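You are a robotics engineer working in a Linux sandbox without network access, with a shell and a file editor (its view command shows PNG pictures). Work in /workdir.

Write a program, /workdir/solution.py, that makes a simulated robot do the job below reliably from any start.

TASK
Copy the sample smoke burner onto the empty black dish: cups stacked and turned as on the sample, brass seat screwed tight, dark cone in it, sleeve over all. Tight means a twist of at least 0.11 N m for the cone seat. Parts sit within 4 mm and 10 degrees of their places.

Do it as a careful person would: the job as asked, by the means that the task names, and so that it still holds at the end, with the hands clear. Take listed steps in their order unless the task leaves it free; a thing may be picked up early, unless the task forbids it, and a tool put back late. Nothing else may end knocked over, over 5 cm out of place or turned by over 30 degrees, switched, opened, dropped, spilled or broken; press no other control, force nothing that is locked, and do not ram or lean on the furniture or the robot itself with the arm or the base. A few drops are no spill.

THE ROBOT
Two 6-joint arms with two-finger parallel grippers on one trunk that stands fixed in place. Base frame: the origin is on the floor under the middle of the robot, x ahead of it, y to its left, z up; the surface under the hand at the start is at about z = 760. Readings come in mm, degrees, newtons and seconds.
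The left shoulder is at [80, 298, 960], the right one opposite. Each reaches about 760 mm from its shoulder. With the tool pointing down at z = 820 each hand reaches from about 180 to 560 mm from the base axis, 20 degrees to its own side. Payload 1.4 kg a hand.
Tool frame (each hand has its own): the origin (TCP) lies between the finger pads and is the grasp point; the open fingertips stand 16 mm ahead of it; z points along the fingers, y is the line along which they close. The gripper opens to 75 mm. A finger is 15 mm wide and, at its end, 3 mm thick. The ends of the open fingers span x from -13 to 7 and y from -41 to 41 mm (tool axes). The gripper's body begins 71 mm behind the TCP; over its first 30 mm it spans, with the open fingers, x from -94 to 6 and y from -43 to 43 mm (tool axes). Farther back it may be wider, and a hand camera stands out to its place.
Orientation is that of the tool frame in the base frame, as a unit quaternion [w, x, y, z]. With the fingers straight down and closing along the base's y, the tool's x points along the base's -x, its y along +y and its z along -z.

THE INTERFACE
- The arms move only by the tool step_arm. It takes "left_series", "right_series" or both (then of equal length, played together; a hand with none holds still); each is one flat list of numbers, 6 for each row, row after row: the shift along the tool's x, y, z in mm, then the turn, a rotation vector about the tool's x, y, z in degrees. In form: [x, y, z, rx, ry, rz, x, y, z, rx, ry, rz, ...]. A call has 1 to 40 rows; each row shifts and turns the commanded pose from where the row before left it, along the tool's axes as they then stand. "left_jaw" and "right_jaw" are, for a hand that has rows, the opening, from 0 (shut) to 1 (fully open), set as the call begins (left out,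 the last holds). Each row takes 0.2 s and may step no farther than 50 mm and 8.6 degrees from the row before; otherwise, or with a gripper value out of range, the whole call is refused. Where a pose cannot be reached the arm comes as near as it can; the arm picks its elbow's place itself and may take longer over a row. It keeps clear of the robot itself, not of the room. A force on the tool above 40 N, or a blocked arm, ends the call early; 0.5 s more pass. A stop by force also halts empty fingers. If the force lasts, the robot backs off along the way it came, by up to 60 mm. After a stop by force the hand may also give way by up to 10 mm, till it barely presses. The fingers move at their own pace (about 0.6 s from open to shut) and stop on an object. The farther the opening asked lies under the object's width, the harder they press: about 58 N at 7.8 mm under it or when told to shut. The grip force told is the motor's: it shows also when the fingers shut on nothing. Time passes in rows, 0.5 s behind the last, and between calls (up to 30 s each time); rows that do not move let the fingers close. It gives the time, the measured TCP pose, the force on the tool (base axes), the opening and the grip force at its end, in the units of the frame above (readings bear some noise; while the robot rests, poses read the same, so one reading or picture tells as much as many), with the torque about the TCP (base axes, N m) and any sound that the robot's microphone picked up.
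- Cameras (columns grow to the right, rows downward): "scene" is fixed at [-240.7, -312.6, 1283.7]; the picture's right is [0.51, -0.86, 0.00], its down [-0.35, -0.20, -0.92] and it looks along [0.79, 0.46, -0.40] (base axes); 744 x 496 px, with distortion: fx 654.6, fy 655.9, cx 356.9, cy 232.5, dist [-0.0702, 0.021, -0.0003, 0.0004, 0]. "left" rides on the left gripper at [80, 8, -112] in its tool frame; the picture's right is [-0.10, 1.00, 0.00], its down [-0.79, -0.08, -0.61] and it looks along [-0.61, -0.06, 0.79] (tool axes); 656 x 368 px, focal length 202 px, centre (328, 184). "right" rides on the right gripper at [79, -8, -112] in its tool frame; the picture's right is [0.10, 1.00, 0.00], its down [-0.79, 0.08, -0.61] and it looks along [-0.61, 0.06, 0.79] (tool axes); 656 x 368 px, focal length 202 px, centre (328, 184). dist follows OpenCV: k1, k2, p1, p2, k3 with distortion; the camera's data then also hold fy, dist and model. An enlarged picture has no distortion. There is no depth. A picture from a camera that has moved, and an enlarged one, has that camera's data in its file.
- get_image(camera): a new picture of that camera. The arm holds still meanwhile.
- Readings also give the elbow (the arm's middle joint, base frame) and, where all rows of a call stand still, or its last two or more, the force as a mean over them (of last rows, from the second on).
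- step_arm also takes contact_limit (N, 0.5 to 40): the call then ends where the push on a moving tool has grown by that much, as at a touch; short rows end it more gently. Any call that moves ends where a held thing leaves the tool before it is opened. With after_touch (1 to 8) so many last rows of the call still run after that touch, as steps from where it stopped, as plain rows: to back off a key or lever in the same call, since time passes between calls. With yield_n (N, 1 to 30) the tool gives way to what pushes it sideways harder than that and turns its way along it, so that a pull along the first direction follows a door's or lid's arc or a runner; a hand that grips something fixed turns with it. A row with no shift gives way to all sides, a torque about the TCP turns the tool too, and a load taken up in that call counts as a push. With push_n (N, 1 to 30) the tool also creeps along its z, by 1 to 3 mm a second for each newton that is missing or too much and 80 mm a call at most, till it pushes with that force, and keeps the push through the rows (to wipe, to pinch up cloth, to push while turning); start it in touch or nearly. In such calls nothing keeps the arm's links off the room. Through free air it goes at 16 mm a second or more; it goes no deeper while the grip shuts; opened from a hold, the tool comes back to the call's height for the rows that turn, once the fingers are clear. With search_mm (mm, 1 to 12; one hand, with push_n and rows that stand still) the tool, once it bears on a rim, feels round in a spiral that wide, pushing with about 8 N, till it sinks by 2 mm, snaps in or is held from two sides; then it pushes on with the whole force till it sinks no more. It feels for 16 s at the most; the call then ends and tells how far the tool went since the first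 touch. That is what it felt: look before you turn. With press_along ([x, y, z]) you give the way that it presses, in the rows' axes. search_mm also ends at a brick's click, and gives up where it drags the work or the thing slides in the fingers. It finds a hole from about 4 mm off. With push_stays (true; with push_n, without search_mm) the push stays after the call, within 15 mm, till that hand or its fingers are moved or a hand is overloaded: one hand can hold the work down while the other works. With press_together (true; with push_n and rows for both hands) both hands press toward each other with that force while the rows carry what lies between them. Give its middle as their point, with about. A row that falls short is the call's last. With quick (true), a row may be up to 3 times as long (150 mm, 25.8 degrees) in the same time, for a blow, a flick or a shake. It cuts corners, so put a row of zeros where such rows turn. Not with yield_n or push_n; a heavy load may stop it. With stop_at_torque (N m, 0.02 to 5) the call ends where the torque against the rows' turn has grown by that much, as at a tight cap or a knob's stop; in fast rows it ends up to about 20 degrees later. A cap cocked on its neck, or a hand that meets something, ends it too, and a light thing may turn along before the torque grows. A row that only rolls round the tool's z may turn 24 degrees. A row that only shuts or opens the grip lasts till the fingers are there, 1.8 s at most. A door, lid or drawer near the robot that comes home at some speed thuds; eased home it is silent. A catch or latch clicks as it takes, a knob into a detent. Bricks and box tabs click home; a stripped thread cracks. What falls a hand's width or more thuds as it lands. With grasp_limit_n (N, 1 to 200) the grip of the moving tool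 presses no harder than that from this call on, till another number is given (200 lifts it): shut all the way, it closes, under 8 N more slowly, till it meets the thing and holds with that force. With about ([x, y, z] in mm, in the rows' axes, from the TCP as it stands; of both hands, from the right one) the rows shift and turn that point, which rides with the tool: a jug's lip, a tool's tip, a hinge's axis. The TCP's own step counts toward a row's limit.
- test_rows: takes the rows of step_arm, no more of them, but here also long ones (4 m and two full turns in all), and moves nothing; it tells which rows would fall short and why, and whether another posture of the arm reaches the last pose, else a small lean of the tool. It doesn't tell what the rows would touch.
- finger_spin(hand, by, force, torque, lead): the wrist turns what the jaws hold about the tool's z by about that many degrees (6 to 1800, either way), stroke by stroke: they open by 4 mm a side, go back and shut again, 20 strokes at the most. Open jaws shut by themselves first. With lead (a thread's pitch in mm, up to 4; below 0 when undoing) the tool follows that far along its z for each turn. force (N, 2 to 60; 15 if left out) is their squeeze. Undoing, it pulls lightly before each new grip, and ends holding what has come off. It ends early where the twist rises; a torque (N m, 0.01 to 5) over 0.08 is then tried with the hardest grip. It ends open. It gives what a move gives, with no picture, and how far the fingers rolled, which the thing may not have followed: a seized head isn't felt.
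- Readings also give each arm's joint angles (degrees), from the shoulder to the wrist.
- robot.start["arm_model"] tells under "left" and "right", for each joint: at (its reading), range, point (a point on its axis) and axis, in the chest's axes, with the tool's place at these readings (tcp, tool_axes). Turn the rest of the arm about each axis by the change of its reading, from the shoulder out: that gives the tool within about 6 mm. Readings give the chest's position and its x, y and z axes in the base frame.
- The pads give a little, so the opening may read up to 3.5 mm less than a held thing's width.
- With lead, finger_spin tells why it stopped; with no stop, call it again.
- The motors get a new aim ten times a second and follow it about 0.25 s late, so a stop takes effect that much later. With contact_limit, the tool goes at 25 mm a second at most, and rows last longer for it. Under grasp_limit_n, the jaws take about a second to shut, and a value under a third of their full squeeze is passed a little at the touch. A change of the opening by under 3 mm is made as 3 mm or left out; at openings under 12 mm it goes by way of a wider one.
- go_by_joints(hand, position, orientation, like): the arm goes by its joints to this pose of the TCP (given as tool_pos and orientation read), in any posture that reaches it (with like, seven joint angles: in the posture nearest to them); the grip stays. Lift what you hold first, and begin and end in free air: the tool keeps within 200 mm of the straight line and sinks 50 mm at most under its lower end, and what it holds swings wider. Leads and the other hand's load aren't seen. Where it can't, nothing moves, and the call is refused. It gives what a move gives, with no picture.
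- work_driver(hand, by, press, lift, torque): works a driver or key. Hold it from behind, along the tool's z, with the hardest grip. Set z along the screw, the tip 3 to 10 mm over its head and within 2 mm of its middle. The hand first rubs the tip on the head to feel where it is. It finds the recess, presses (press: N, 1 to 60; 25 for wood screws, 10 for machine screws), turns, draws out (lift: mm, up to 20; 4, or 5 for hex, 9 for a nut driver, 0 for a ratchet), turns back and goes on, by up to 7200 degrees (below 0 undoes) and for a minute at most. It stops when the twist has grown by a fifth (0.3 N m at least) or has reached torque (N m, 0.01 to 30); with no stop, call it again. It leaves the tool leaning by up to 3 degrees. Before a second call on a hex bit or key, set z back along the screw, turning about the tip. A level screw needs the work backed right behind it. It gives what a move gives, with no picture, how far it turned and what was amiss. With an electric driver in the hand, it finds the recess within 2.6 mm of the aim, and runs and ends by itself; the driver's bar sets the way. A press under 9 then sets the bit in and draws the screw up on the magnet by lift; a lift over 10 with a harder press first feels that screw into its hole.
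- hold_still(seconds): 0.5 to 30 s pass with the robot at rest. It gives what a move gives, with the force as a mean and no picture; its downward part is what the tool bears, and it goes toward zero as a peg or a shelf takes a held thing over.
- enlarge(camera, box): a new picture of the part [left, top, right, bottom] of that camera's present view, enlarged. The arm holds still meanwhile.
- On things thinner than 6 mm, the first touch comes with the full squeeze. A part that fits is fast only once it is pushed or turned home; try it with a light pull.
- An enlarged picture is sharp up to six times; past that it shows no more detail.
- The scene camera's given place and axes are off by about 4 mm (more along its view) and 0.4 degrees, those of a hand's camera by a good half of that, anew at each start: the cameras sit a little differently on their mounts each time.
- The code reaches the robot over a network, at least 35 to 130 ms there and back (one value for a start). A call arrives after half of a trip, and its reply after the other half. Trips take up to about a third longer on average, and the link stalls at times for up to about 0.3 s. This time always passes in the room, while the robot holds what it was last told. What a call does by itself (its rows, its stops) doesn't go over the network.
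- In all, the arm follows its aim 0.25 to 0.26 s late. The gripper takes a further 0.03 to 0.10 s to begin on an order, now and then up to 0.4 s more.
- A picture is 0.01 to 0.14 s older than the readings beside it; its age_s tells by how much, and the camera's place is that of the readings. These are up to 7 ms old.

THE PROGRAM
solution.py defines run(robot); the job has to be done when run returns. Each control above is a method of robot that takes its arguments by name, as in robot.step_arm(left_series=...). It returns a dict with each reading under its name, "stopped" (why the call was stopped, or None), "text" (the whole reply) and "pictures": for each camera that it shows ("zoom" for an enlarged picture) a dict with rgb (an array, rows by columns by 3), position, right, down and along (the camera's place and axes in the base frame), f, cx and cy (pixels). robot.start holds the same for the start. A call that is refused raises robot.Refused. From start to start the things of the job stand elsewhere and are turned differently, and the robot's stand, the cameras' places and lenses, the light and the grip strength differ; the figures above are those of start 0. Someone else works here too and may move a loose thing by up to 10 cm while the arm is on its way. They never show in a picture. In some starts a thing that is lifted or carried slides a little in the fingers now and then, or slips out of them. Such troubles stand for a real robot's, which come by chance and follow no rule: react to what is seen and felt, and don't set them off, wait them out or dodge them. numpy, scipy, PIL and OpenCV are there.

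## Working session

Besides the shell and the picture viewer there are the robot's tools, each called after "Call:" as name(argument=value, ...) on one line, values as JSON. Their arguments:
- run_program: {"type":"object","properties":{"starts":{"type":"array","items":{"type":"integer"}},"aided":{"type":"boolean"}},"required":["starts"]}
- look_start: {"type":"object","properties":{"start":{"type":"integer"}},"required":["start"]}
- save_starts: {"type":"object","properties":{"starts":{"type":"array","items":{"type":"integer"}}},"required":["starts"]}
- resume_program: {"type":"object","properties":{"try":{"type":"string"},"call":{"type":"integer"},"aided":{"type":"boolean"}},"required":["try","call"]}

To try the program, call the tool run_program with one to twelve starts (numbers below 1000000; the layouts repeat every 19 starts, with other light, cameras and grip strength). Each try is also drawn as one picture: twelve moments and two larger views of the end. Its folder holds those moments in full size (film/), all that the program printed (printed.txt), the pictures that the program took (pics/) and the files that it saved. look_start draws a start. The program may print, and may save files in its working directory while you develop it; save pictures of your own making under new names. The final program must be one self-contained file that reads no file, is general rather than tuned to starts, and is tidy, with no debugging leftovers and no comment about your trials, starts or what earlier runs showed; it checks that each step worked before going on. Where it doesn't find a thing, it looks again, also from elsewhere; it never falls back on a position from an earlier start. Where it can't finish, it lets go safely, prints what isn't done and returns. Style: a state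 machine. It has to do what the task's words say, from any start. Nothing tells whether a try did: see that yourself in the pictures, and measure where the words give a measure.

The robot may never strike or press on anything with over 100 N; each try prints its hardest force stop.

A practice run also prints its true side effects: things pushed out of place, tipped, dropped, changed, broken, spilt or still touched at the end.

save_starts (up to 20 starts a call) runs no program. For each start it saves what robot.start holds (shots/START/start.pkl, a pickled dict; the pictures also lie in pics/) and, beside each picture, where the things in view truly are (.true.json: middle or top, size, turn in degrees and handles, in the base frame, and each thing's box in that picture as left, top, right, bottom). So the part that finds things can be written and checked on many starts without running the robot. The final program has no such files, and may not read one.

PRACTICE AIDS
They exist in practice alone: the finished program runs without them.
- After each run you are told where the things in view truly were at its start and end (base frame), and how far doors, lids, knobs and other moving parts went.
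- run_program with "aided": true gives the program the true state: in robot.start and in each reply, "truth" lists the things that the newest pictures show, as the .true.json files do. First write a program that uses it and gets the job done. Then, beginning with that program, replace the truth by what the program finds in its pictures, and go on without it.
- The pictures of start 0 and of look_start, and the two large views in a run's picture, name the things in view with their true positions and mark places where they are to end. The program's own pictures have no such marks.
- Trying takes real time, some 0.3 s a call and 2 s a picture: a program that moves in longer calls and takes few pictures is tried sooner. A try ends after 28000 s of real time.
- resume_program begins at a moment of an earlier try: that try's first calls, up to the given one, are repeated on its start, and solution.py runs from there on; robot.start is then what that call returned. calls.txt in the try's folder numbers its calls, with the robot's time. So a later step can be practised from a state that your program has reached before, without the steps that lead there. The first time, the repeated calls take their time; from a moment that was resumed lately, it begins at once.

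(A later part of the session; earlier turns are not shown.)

View /workdir/v/m0.png

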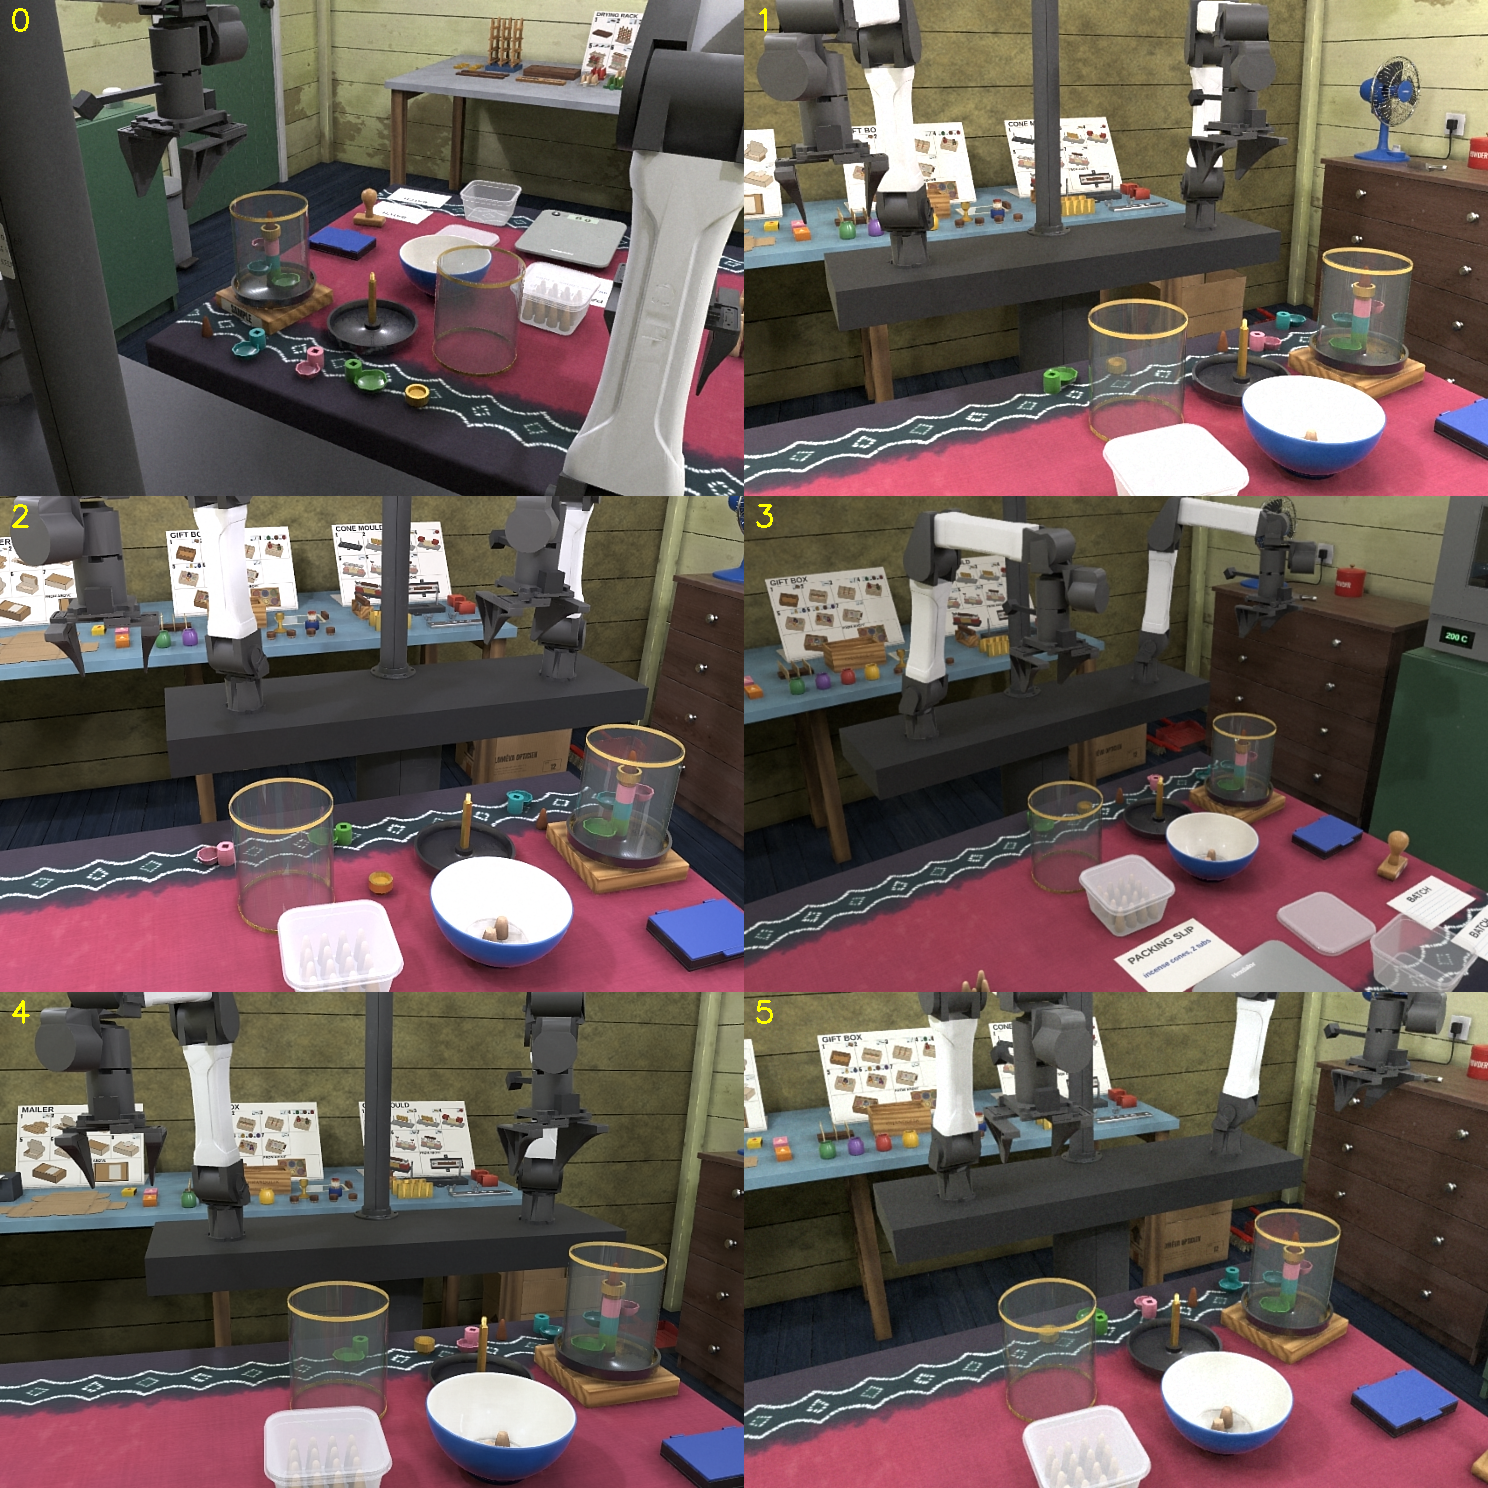

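View /workdir/v/m1.png

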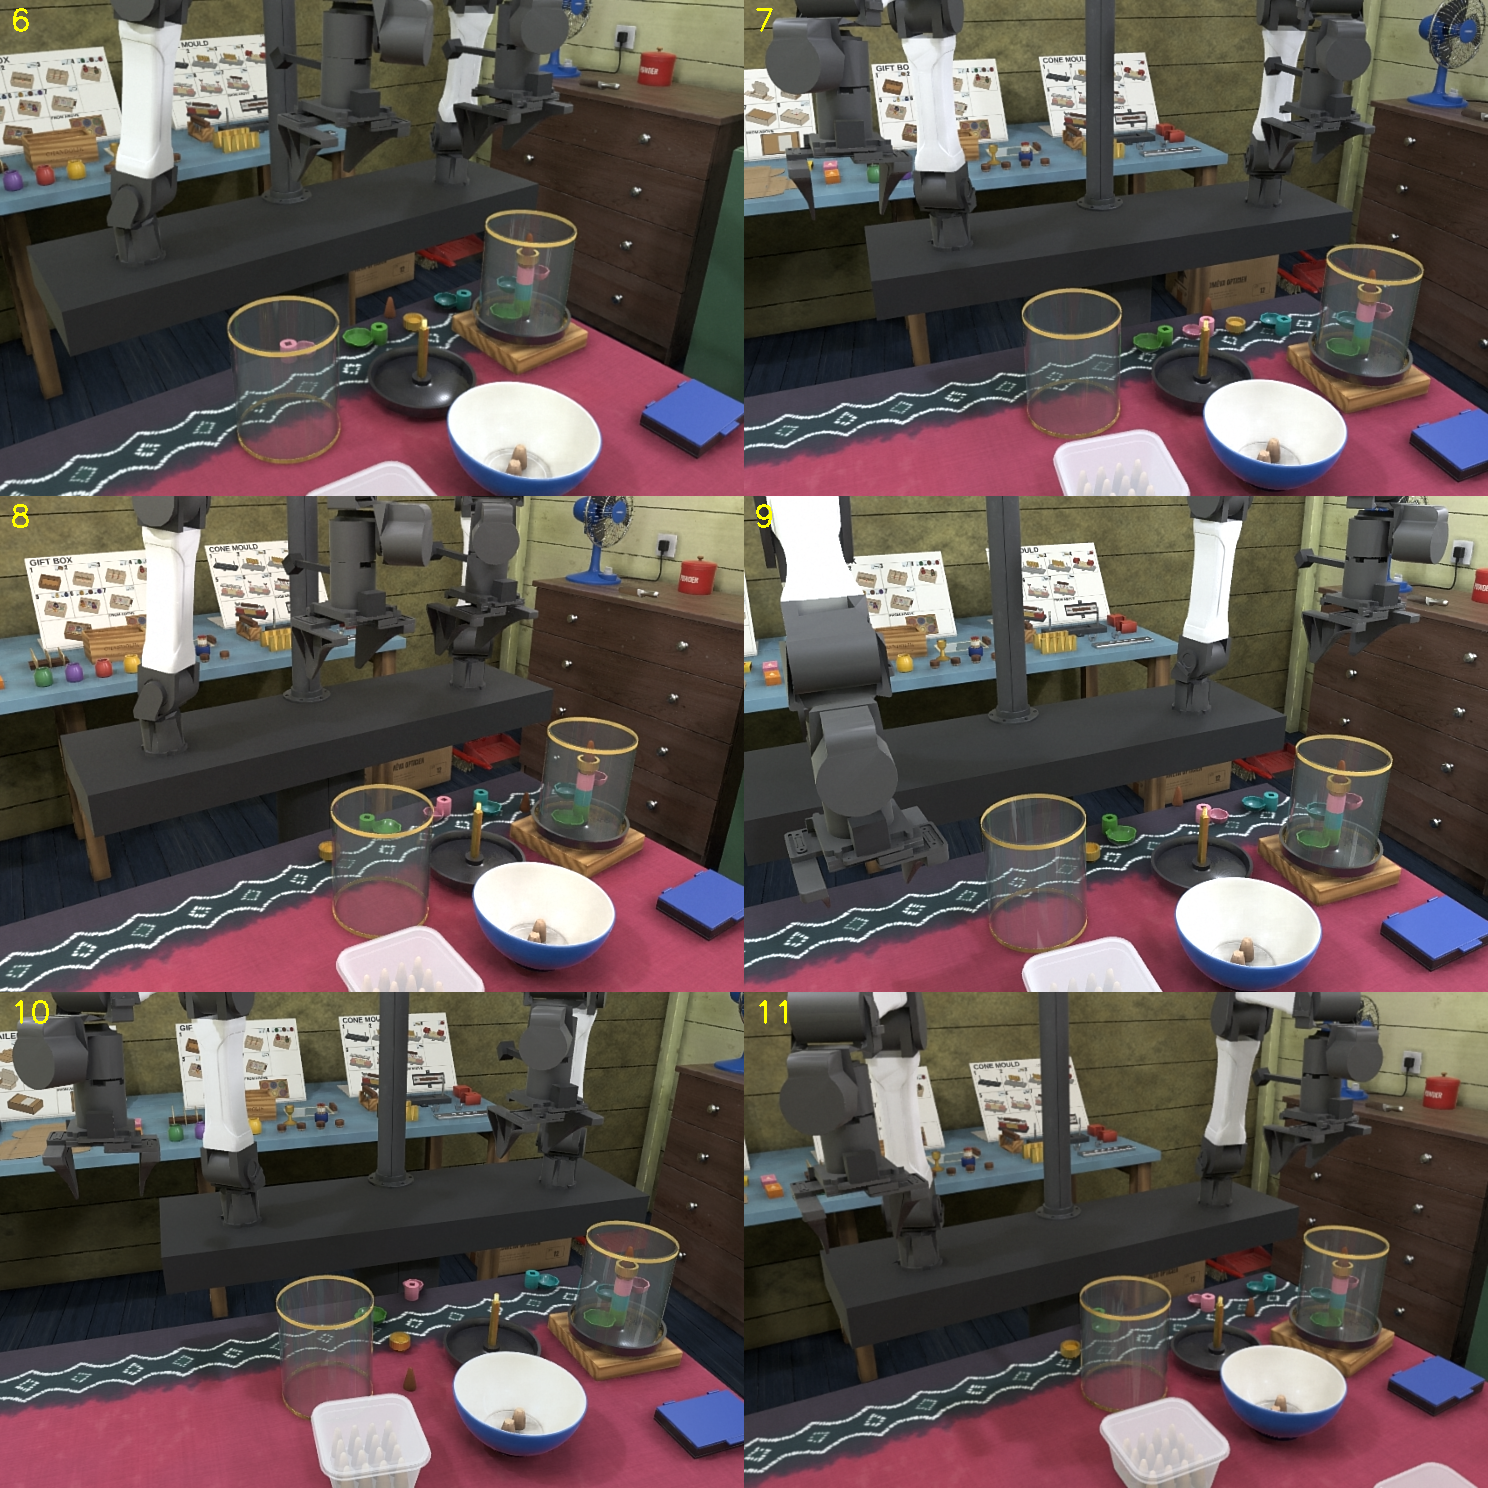

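View /workdir/v/m2.png

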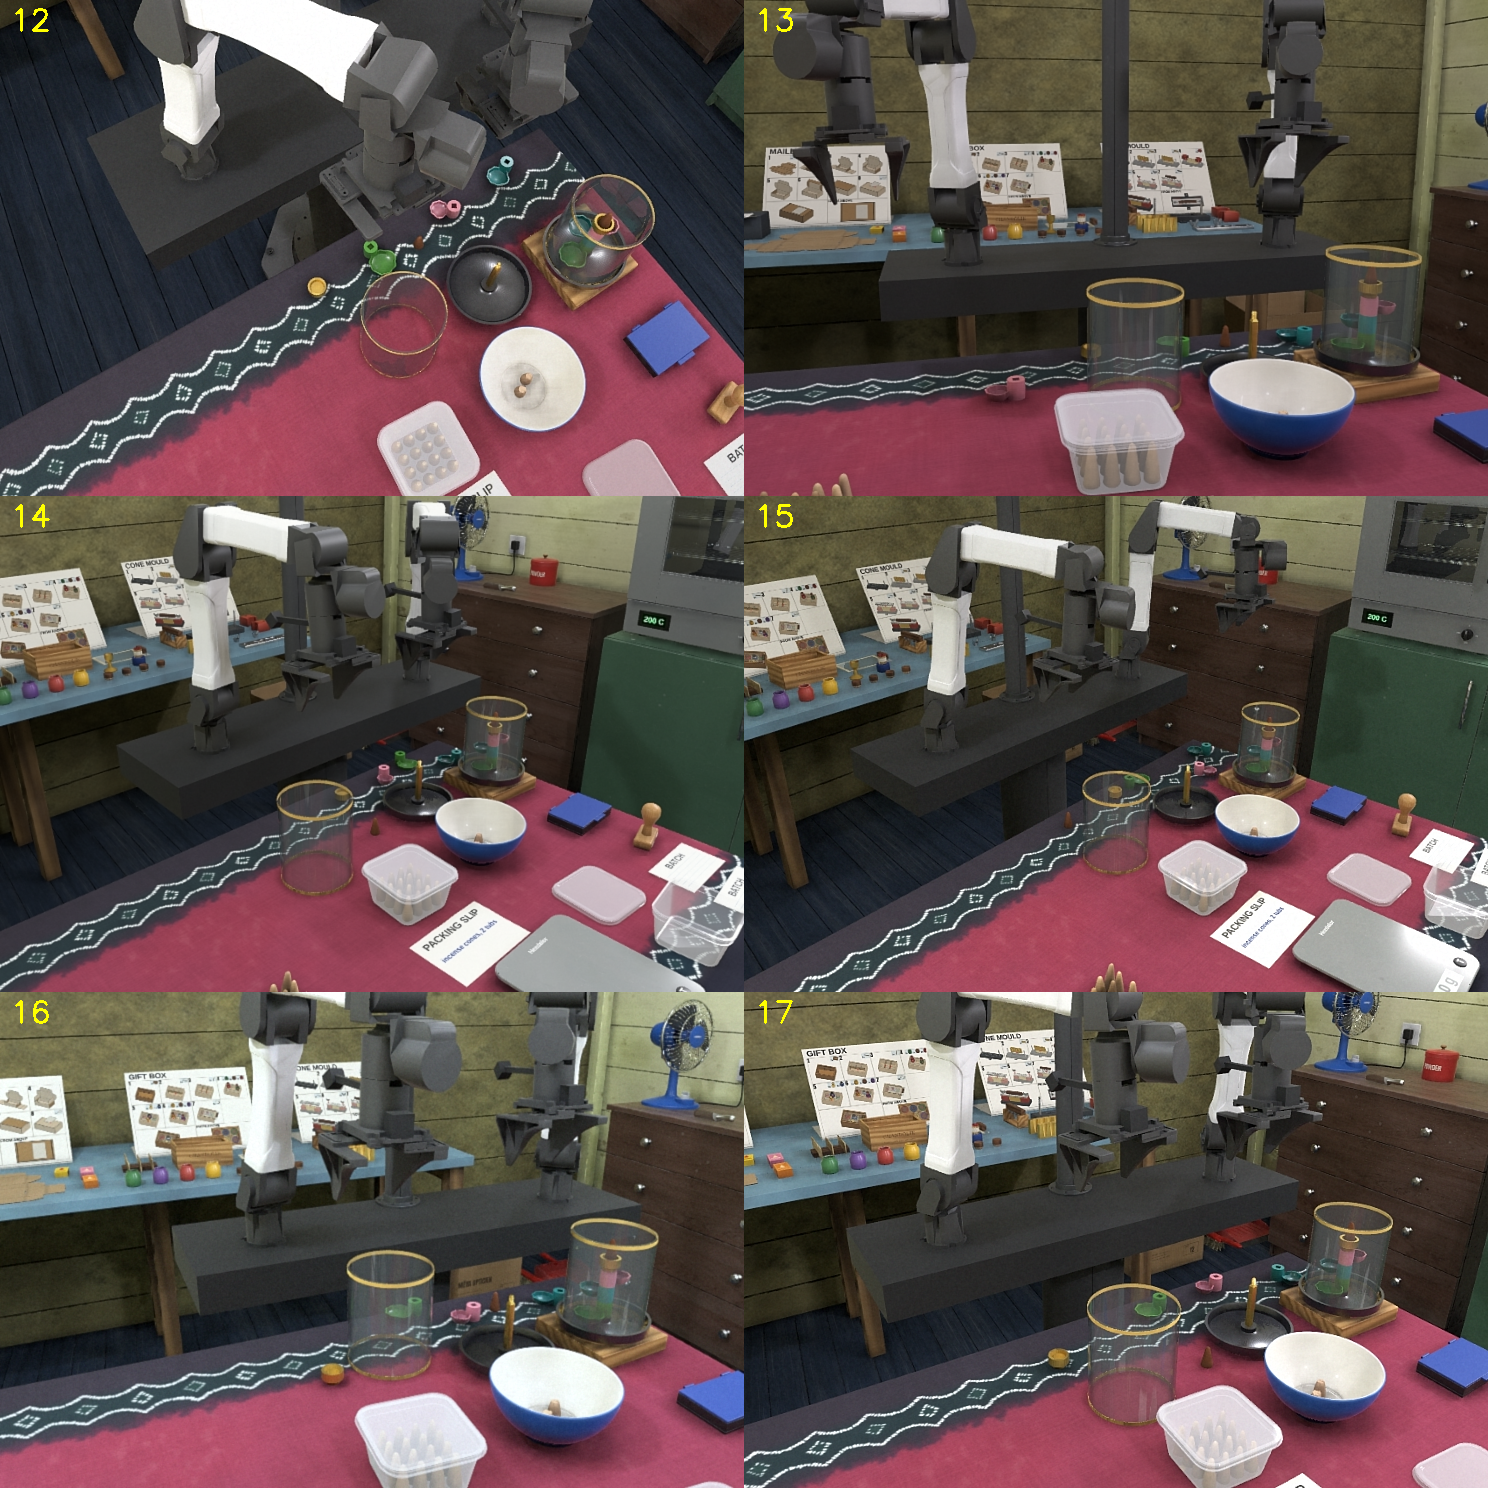

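Call:
look_start(start=12)

```text
clock: 0.0
left_tool_pos: [265.6, 65.8, 1015.4]
left_orientation: [0.005, 0.001, 1.0, -0.01]
left_ft_force: [0.3, 0.0, 0.5]
left_torque: [0.01, -0.04, 0.0]
left_finger_gap: 75.1
left_finger_force: 0.1
left_joint angles: [43.0, 15.1, 0.0, 79.3, 84.4, 89.6, 42.9]
left_elbow: [124.8, 240.0, 1215.0]
right_tool_pos: [302.9, -142.6, 1013.3]
right_orientation: [0.002, -0.002, 1.0, -0.002]
right_ft_force: [-0.3, 0.1, -0.1]
right_torque: [0.02, -0.02, 0.01]
right_finger_gap: 75.1
right_finger_force: 0.1
right_joint angles: [28.9, 12.6, 0.0, 83.0, 84.4, 90.2, 28.7]
right_elbow: [127.9, -263.0, 1218.1]
chest position: [-0.1, 0.1, 959.9]
chest axes: [[1.0, 0.0004, 0.0], [-0.0004, 1.0, 0.0], [0.0, 0.0, 1.0]]
pictures: runs/002_start12/pics/000_scene.png, runs/002_start12/pics/000_right.png, runs/002_start12/pics/000_left.png
```

```bash
cd /workdir; cat > solution.py <<'E'
import numpy as np, pickle
from scipy.spatial.transform import Rotation as Rot
def quatR(q): return Rot.from_quat([q[1],q[2],q[3],q[0]]).as_matrix()
def Rdown(yaw=0,pitch=0):
    return Rot.from_euler('z',yaw,degrees=True).as_matrix()@Rot.from_euler('y',pitch,degrees=True).as_matrix()@np.diag([-1.,1,-1])
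def run(robot):
    s=robot.start
    print(s['text'])
    T={t['name']:t for t in s['truth']} if isinstance(s['truth'],list) else s['truth']
    print(s['truth'])
    cmd={h:(np.array(s[h+'_tool_pos']),quatR(s[h+'_orientation'])) for h in('left','right')}
    def move(h,p,R,**k):
        p0,R0=cmd[h]; p=np.array(p,float)
        rv=Rot.from_matrix(R0.T@R).as_rotvec()
        n=int(max(np.linalg.norm(p-p0)/25,np.degrees(np.linalg.norm(rv))/7,1))+1
        rows=[];Rc=R0
        for i in range(n):
            rows+=list(Rc.T@(p-p0)/n)+list(np.degrees(rv)/n); Rc=Rc@Rot.from_rotvec(rv/n).as_matrix()
        rows+=[0]*12
        r=robot.step_arm(**{h+'_series':[float(x) for x in rows]},**k)
        cmd[h]=(p,R)
        print('cmd',p); print(r['text']); print(list(r.keys()), list(r['pictures'].keys()))
        return r
    def proj(pic,P):
        d=np.array(P)-pic['position']
        return pic['cx']+pic['f']*d@pic['right']/(d@pic['along']),pic['cy']+pic['f']*d@pic['down']/(d@pic['along'])
    def zoom(cam,pic,P,w):
        u,v=proj(pic,P)
        r=robot.enlarge(camera=cam,box=[int(u-w),int(v-w*.75),int(u+w),int(v+w*.75)])
        z=r['pictures']['zoom']; print(r['text']); print({k:(v if k!='rgb' else v.shape) for k,v in z.items()})
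    sc=s['pictures']['scene']
    for n in ['sample burner','burner dish','small leaf cup','cone seat']:
        zoom('scene',sc,T[n]['centre'],60)
    move('right',[300,-330,1010],Rdown())
    for n,dz,w in [('medium leaf cup',880,60),('small leaf cup',880,60),('backflow cone',880,60),('large leaf cup',880,60),('burner dish',930,80),('sample burner',1000,80)]:
        c=np.array(T[n]['centre'])
        if n=='sample burner': move('left',[cmd['left'][0][0],cmd['left'][0][1],dz],Rdown())
        move('left',[c[0]-(20 if dz<900 else 50),c[1],dz],Rdown())
        pic=robot.get_image(camera='left')['pictures']['left']
        zoom('left',pic,c,w)
E
```

```text
(no output)
```

View /workdir/runs/002_start12/pics/000_scene.png

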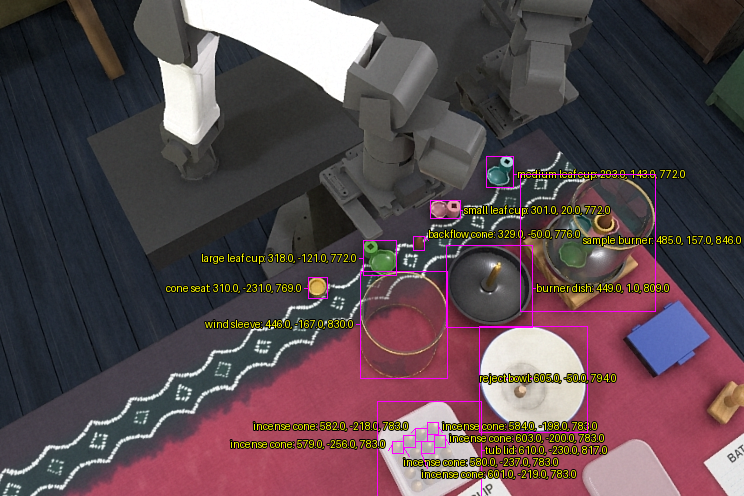

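Call:
run_program(starts=[0], aided=true)

```text
start 0: the program ran to its end; ended at 19 s after 24 calls; force stops 0; side effects: smoke sample is still touched; picture: runs/003_start0/film.png
truly, at the start (base frame, mm): burner dish middle [485.0, 90.0, 809.0], turned -92.0 degrees; large leaf cup middle [371.0, 37.0, 772.0], turned -99.0 degrees; medium leaf cup middle [354.0, 214.0, 772.0], turned 179.0 degrees; small leaf cup middle [359.0, 115.0, 772.0], turned -174.0 degrees; backflow cone middle [357.0, 298.0, 776.0], turned -98.0 degrees; wind sleeve middle [510.0, -60.0, 830.0], turned 90.0 degrees; cone seat middle [369.0, -39.0, 769.0], turned -44.0 degrees; sample burner middle [482.0, 266.0, 846.0], turned -103.0 degrees; incense cone middle [628.0, -156.0, 783.0], turned -150.0 degrees; incense cone middle [630.0, -137.0, 783.0], turned -110.0 degrees; incense cone middle [648.0, -158.0, 783.0], turned 50.0 degrees; incense cone middle [632.0, -118.0, 783.0], turned -70.0 degrees; incense cone middle [682.0, -383.0, 782.0], turned 30.0 degrees; incense cone middle [649.0, -139.0, 783.0], turned 90.0 degrees; tub lid middle [660.0, -130.0, 817.0], turned 85.0 degrees; incense cone middle [667.0, -160.0, 783.0], turned -110.0 degrees
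truly, at the end (base frame, mm): burner dish middle [485.0, 90.0, 809.0], turned -92.0 degrees; large leaf cup middle [371.0, 37.0, 772.0], turned -99.0 degrees; medium leaf cup middle [354.0, 214.0, 772.0], turned 179.0 degrees; small leaf cup middle [359.0, 115.0, 772.0], turned -174.0 degrees; backflow cone middle [357.0, 298.0, 776.0], turned -98.0 degrees; wind sleeve middle [510.0, -60.0, 830.0], turned 90.0 degrees; cone seat middle [369.0, -39.0, 769.0], turned -44.0 degrees; sample burner middle [477.0, 287.0, 846.0], turned -113.0 degrees; ink pad lid middle [716.0, 285.0, 778.0], turned to -0.0 degrees (shut 0.0, open 170.0); ink pad middle [716.0, 285.0, 768.0], turned 90.0 degrees; reject bowl middle [655.0, 50.0, 794.0], turned 90.0 degrees; incense cone middle [628.0, -156.0, 783.0], turned -150.0 degrees; rubber stamp middle [840.0, 295.0, 799.0], turned 102.0 degrees; incense cone middle [630.0, -137.0, 783.0], turned -110.0 degrees; incense cone middle [634.0, -98.0, 783.0], turned -30.0 degrees
truly, parts that move: ink pad lid turns from 0 (shut) to 170 (open) degrees: -0 at the start, -0 to -0 on the way, -0 at the end
ght_ft_force: [0.4, 0.1, -0.7]
right_torque: [0.03, -0.03, -0.04]
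right_finger_gap: 75.0
right_finger_force: 0.0
right_joint angles: [-5.8, 3.4, 0.0, 94.7, 82.1, 89.9, -5.7]
right_elbow: [96.0, -303.9, 1223.9]
left joints allow a turn about the tool's z of: [10.0, -90.0]
chest position: [-0.1, -0.0, 959.8]
chest axes: [[1.0, 0.0, 0.0], [0.0, 1.0, 0.0], [0.0, 0.0, 1.0]]
['stopped', 'text', 'clock', 'left_tool_pos', 'left_orientation', 'left_ft_force', 'left_torque', 'left_finger_gap', 'left_finger_force', 'left_joint angles', 'left_elbow', 'left hand out of reach, approached as far as the arm can', 'right_tool_pos', 'right_orientation', 'right_ft_force', 'right_torque', 'right_finger_gap', 'right_finger_force', 'right_joint angles', 'right_elbow', "left joints allow a turn about the tool's z of", 'chest position', 'chest axes', 'truth', 'pictures'] []
cmd [ 432.  266. 1000.]
clock: 19.2
left_tool_pos: [424.7, 261.7, 947.7]
left_orientation: [-0.01, -0.004, 1.0, -0.01]
left_ft_force: [-2.7, -1.3, 1.2]
left_mean force: [-1.02, -2.14, 1.78]
left_torque: [-0.04, 0.13, 0.09]
left_finger_gap: 75.0
left_finger_force: 0.0
left_joint angles: [4.8, 32.7, 0.0, 70.0, 78.4, 88.8, 5.3]
left_elbow: [221.9, 285.9, 1182.0]
right_tool_pos: [300.5, -328.7, 1008.4]
right_orientation: [-0.002, 0.001, 1.0, 0.001]
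right_ft_force: [-0.1, -0.8, 0.3]
right_mean force: [0.21, 0.75, -0.46]
right_torque: [-0.01, -0.02, -0.03]
right_finger_gap: 75.0
right_finger_force: 0.2
right_joint angles: [-5.8, 3.4, 0.0, 94.7, 82.1, 89.9, -5.7]
right_elbow: [96.0, -303.9, 1223.9]
left joints allow a turn about the tool's z of: [120.0, -110.0]
chest position: [-0.1, -0.0, 959.8]
chest axes: [[1.0, 0.0, 0.0], [0.0, 1.0, 0.0], [0.0, 0.0, 1.0]]
['stopped', 'text', 'clock', 'left_tool_pos', 'left_orientation', 'left_ft_force', 'left_mean force', 'left_torque', 'left_finger_gap', 'left_finger_force', 'left_joint angles', 'left_elbow', 'right_tool_pos', 'right_orientation', 'right_ft_force', 'right_mean force', 'right_torque', 'right_finger_gap', 'right_finger_force', 'right_joint angles', 'right_elbow', "left joints allow a turn about the tool's z of", 'chest position', 'chest axes', 'truth', 'pictures'] []
3.07 times; it has an f, cx and cy of its own
{'position': array([ 347.6,  271.1, 1061.5]), 'right': array([ 0.0893,  0.9958, -0.0188]), 'down': array([ 0.7978, -0.0603,  0.5999]), 'along': array([ 0.5963, -0.0686, -0.7999]), 'f': 621.0, 'cx': 303.5, 'cy': 239.2, 'age_s': 0.028, 'rgb': (368, 656, 3)}
```

```bash
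cd /workdir; ls runs/003_start0 runs/003_start0/pics; cat runs/003_start0/calls.txt; grep -E "^cmd|left_tool_pos|left_orient|left_joint|reach|allow|times" runs/003_start0/printed.txt | cut -c1-200 | grep -v stopped
```

```text
runs/003_start0:
calls.txt
film
film.png
pics
printed.txt
solution.py

runs/003_start0/pics:
000_left.json
000_left.png
000_right.json
000_right.png
000_scene.json
000_scene.png
001_zoom.json
001_zoom.png
002_zoom.json
002_zoom.png
003_zoom.json
003_zoom.png
004_zoom.json
004_zoom.png
008_left.json
008_left.png
009_zoom.json
009_zoom.png
011_left.json
011_left.png
012_zoom.json
012_zoom.png
014_left.json
014_left.png
015_zoom.json
015_zoom.png
018_left.json
018_left.png
019_zoom.json
019_zoom.png
021_left.json
021_left.png
022_zoom.json
022_zoom.png
026_left.json
026_left.png
027_zoom.json
027_zoom.png
1 0.1 s enlarge
2 0.2 s enlarge
3 0.3 s enlarge
4 0.4 s enlarge
5 2.8 s step_arm
6 5.2 s step_arm
7 5.3 s get_image
8 5.4 s enlarge
9 7.2 s step_arm
10 7.3 s get_image
11 7.4 s enlarge
12 10.0 s step_arm
13 10.1 s get_image
14 10.2 s enlarge
15 13.4 s step_arm
16 13.5 s get_image
17 13.6 s enlarge
18 15.6 s step_arm
19 15.7 s get_image
20 15.8 s enlarge
21 16.6 s step_arm
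22 19.2 s step_arm
23 19.3 s get_image
24 19.4 s enlarge
left_tool_pos: [287.5, 271.7, 1014.2]
left_orientation: [0.002, 0.0, 1.0, 0.002]
left_joint angles: [6.0, 0.4, 0.0, 96.4, 83.0, 90.2, 6.0]
5.55 times; it has an f, cx and cy of its own
5.55 times; it has an f, cx and cy of its own
5.50 times; it has an f, cx and cy of its own
5.47 times; it has an f, cx and cy of its own
cmd [ 300. -330. 1010.]
left_tool_pos: [287.5, 271.8, 1014.2]
left_orientation: [0.002, 0.0, 1.0, 0.002]
left_joint angles: [6.0, 0.4, 0.0, 96.4, 83.0, 90.2, 6.0]
right joints allow a turn about the tool's z of: [130.0, -120.0]
cmd [334. 214. 880.]
left_tool_pos: [334.2, 214.3, 884.5]
left_orientation: [0.003, 0.001, 1.0, 0.0]
left_joint angles: [15.1, 15.8, 0.0, 108.7, 55.2, 90.1, 15.0]
left joints allow a turn about the tool's z of: [140.0, -100.0]
4.09 times; it has an f, cx and cy of its own
cmd [339. 115. 880.]
left_tool_pos: [338.2, 116.5, 883.0]
left_orientation: [0.002, 0.002, 1.0, -0.003]
left_joint angles: [29.6, 24.4, 0.0, 97.1, 58.1, 89.8, 29.4]
left joints allow a turn about the tool's z of: [150.0, -90.0]
4.09 times; it has an f, cx and cy of its own
cmd [337. 298. 880.]
left_tool_pos: [333.0, 292.2, 878.8]
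left_orientation: [-0.01, 0.013, 1.0, -0.005]
left_joint angles: [1.3, 15.3, 0.0, 111.0, 55.0, 89.5, -0.2]
left joints allow a turn about the tool's z of: [120.0, -120.0]
4.09 times; it has an f, cx and cy of its own
cmd [351.  37. 880.]
left_tool_pos: [351.6, 39.7, 881.6]
left_orientation: [0.003, 0.001, 1.0, -0.002]
left_joint angles: [37.8, 36.3, 0.0, 79.0, 64.3, 90.0, 37.7]
left joints allow a turn about the tool's z of: [160.0, -80.0]
4.09 times; it has an f, cx and cy of its own
cmd [435.  90. 930.]
left_tool_pos: [434.5, 89.4, 930.7]
left_orientation: [0.004, 0.0, 1.0, -0.001]
left_joint angles: [26.7, 48.2, 0.0, 47.4, 83.9, 90.1, 26.8]
left joints allow a turn about the tool's z of: [150.0, -90.0]
3.07 times; it has an f, cx and cy of its own
cmd [ 435.   90. 1000.]
left_tool_pos: [434.9, 89.4, 943.9]
left_orientation: [0.004, 0.0, 1.0, -0.001]
left_joint angles: [26.7, 49.4, 0.0, 42.4, 87.9, 90.1, 26.8]
left hand out of reach, approached as far as the arm can: row 1 (row 1: joint 4 at its end (1 is at the shoulder); short by 12.0 mm and 0.0 degrees)
left joints allow a turn about the tool's z of: [10.0, -90.0]
cmd [ 432.  266. 1000.]
left_tool_pos: [424.7, 261.7, 947.7]
left_orientation: [-0.01, -0.004, 1.0, -0.01]
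left_joint angles: [4.8, 32.7, 0.0, 70.0, 78.4, 88.8, 5.3]
left joints allow a turn about the tool's z of: [120.0, -110.0]
3.07 times; it has an f, cx and cy of its own
```

View /workdir/runs/003_start0/film.png

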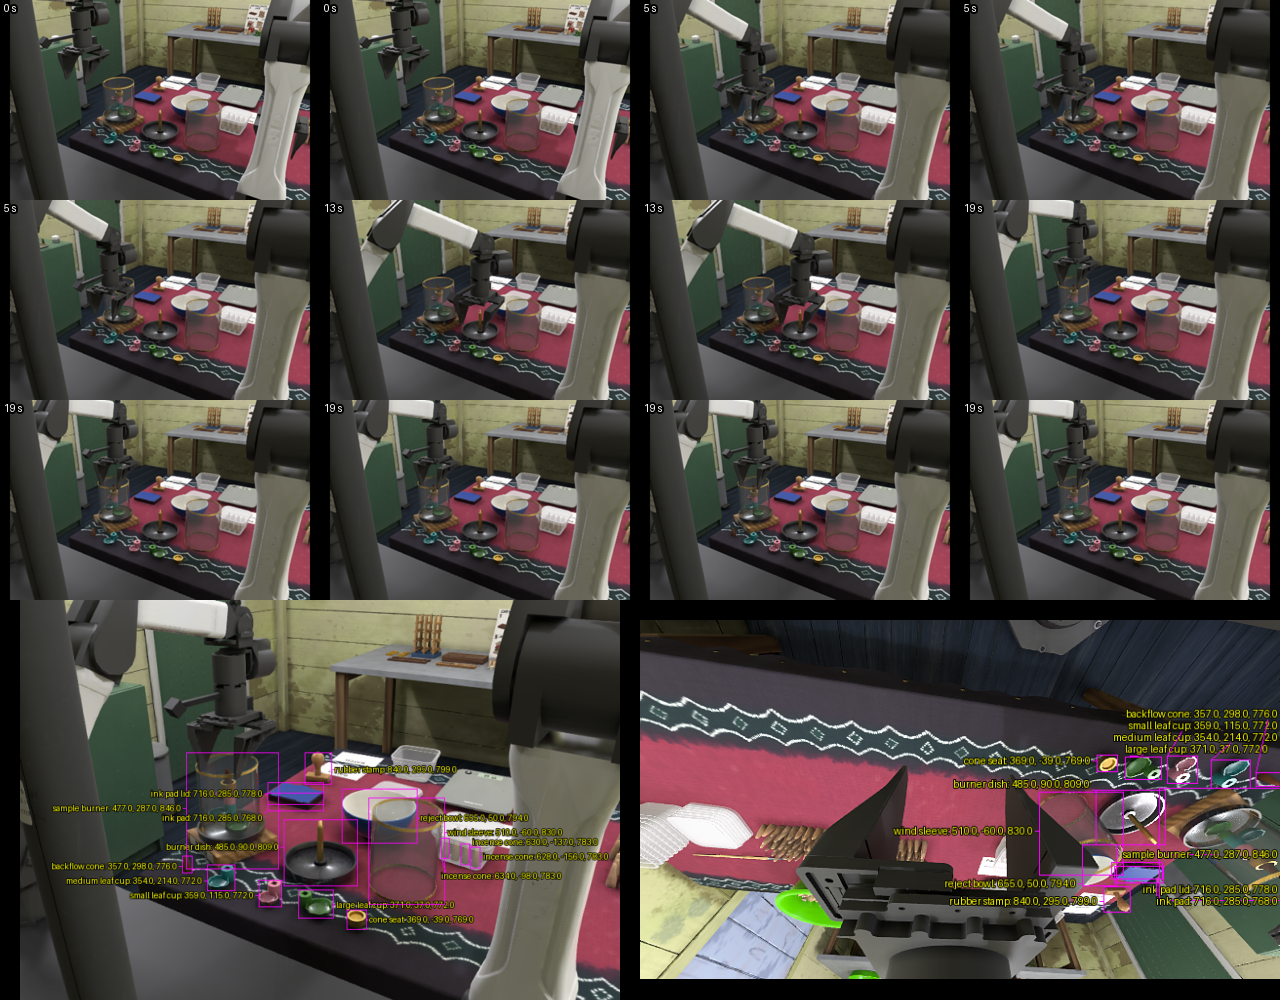

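```bash
cd /workdir; cat > mont.py <<'E'
import sys,cv2,numpy as np,os
def mont(files,out,cols=2,scale=1.0):
    ims=[]
    for f in files:
        im=cv2.imread(f) if isinstance(f,str) else f.copy()
        if scale!=1: im=cv2.resize(im,None,fx=scale,fy=scale,interpolation=cv2.INTER_AREA if scale<1 else cv2.INTER_CUBIC)
        if isinstance(f,str): cv2.putText(im,os.path.basename(f)[:-4],(5,15),0,.5,(0,255,255),1)
        ims.append(im)
    H=max(i.shape[0] for i in ims);W=max(i.shape[1] for i in ims)
    rows=(len(ims)+cols-1)//cols
    M=np.zeros((rows*H,cols*W,3),np.uint8)
    for k,i in enumerate(ims): M[k//cols*H:k//cols*H+i.shape[0],k%cols*W:k%cols*W+i.shape[1]]=i
    cv2.imwrite(out,M)
if __name__=='__main__':
    mont(sys.argv[4:],sys.argv[1],int(sys.argv[2]),float(sys.argv[3]))
E
P=runs/003_start0/pics; python3 mont.py v/a.png 2 1 $P/00[1-4]_zoom.png;  python3 mont.py v/b.png 2 1 $P/009_zoom.png $P/012_zoom.png $P/015_zoom.png $P/019_zoom.png $P/022_zoom.png $P/027_zoom.png $P/008_left.png $P/021_left.png
```

```text
(no output)
```

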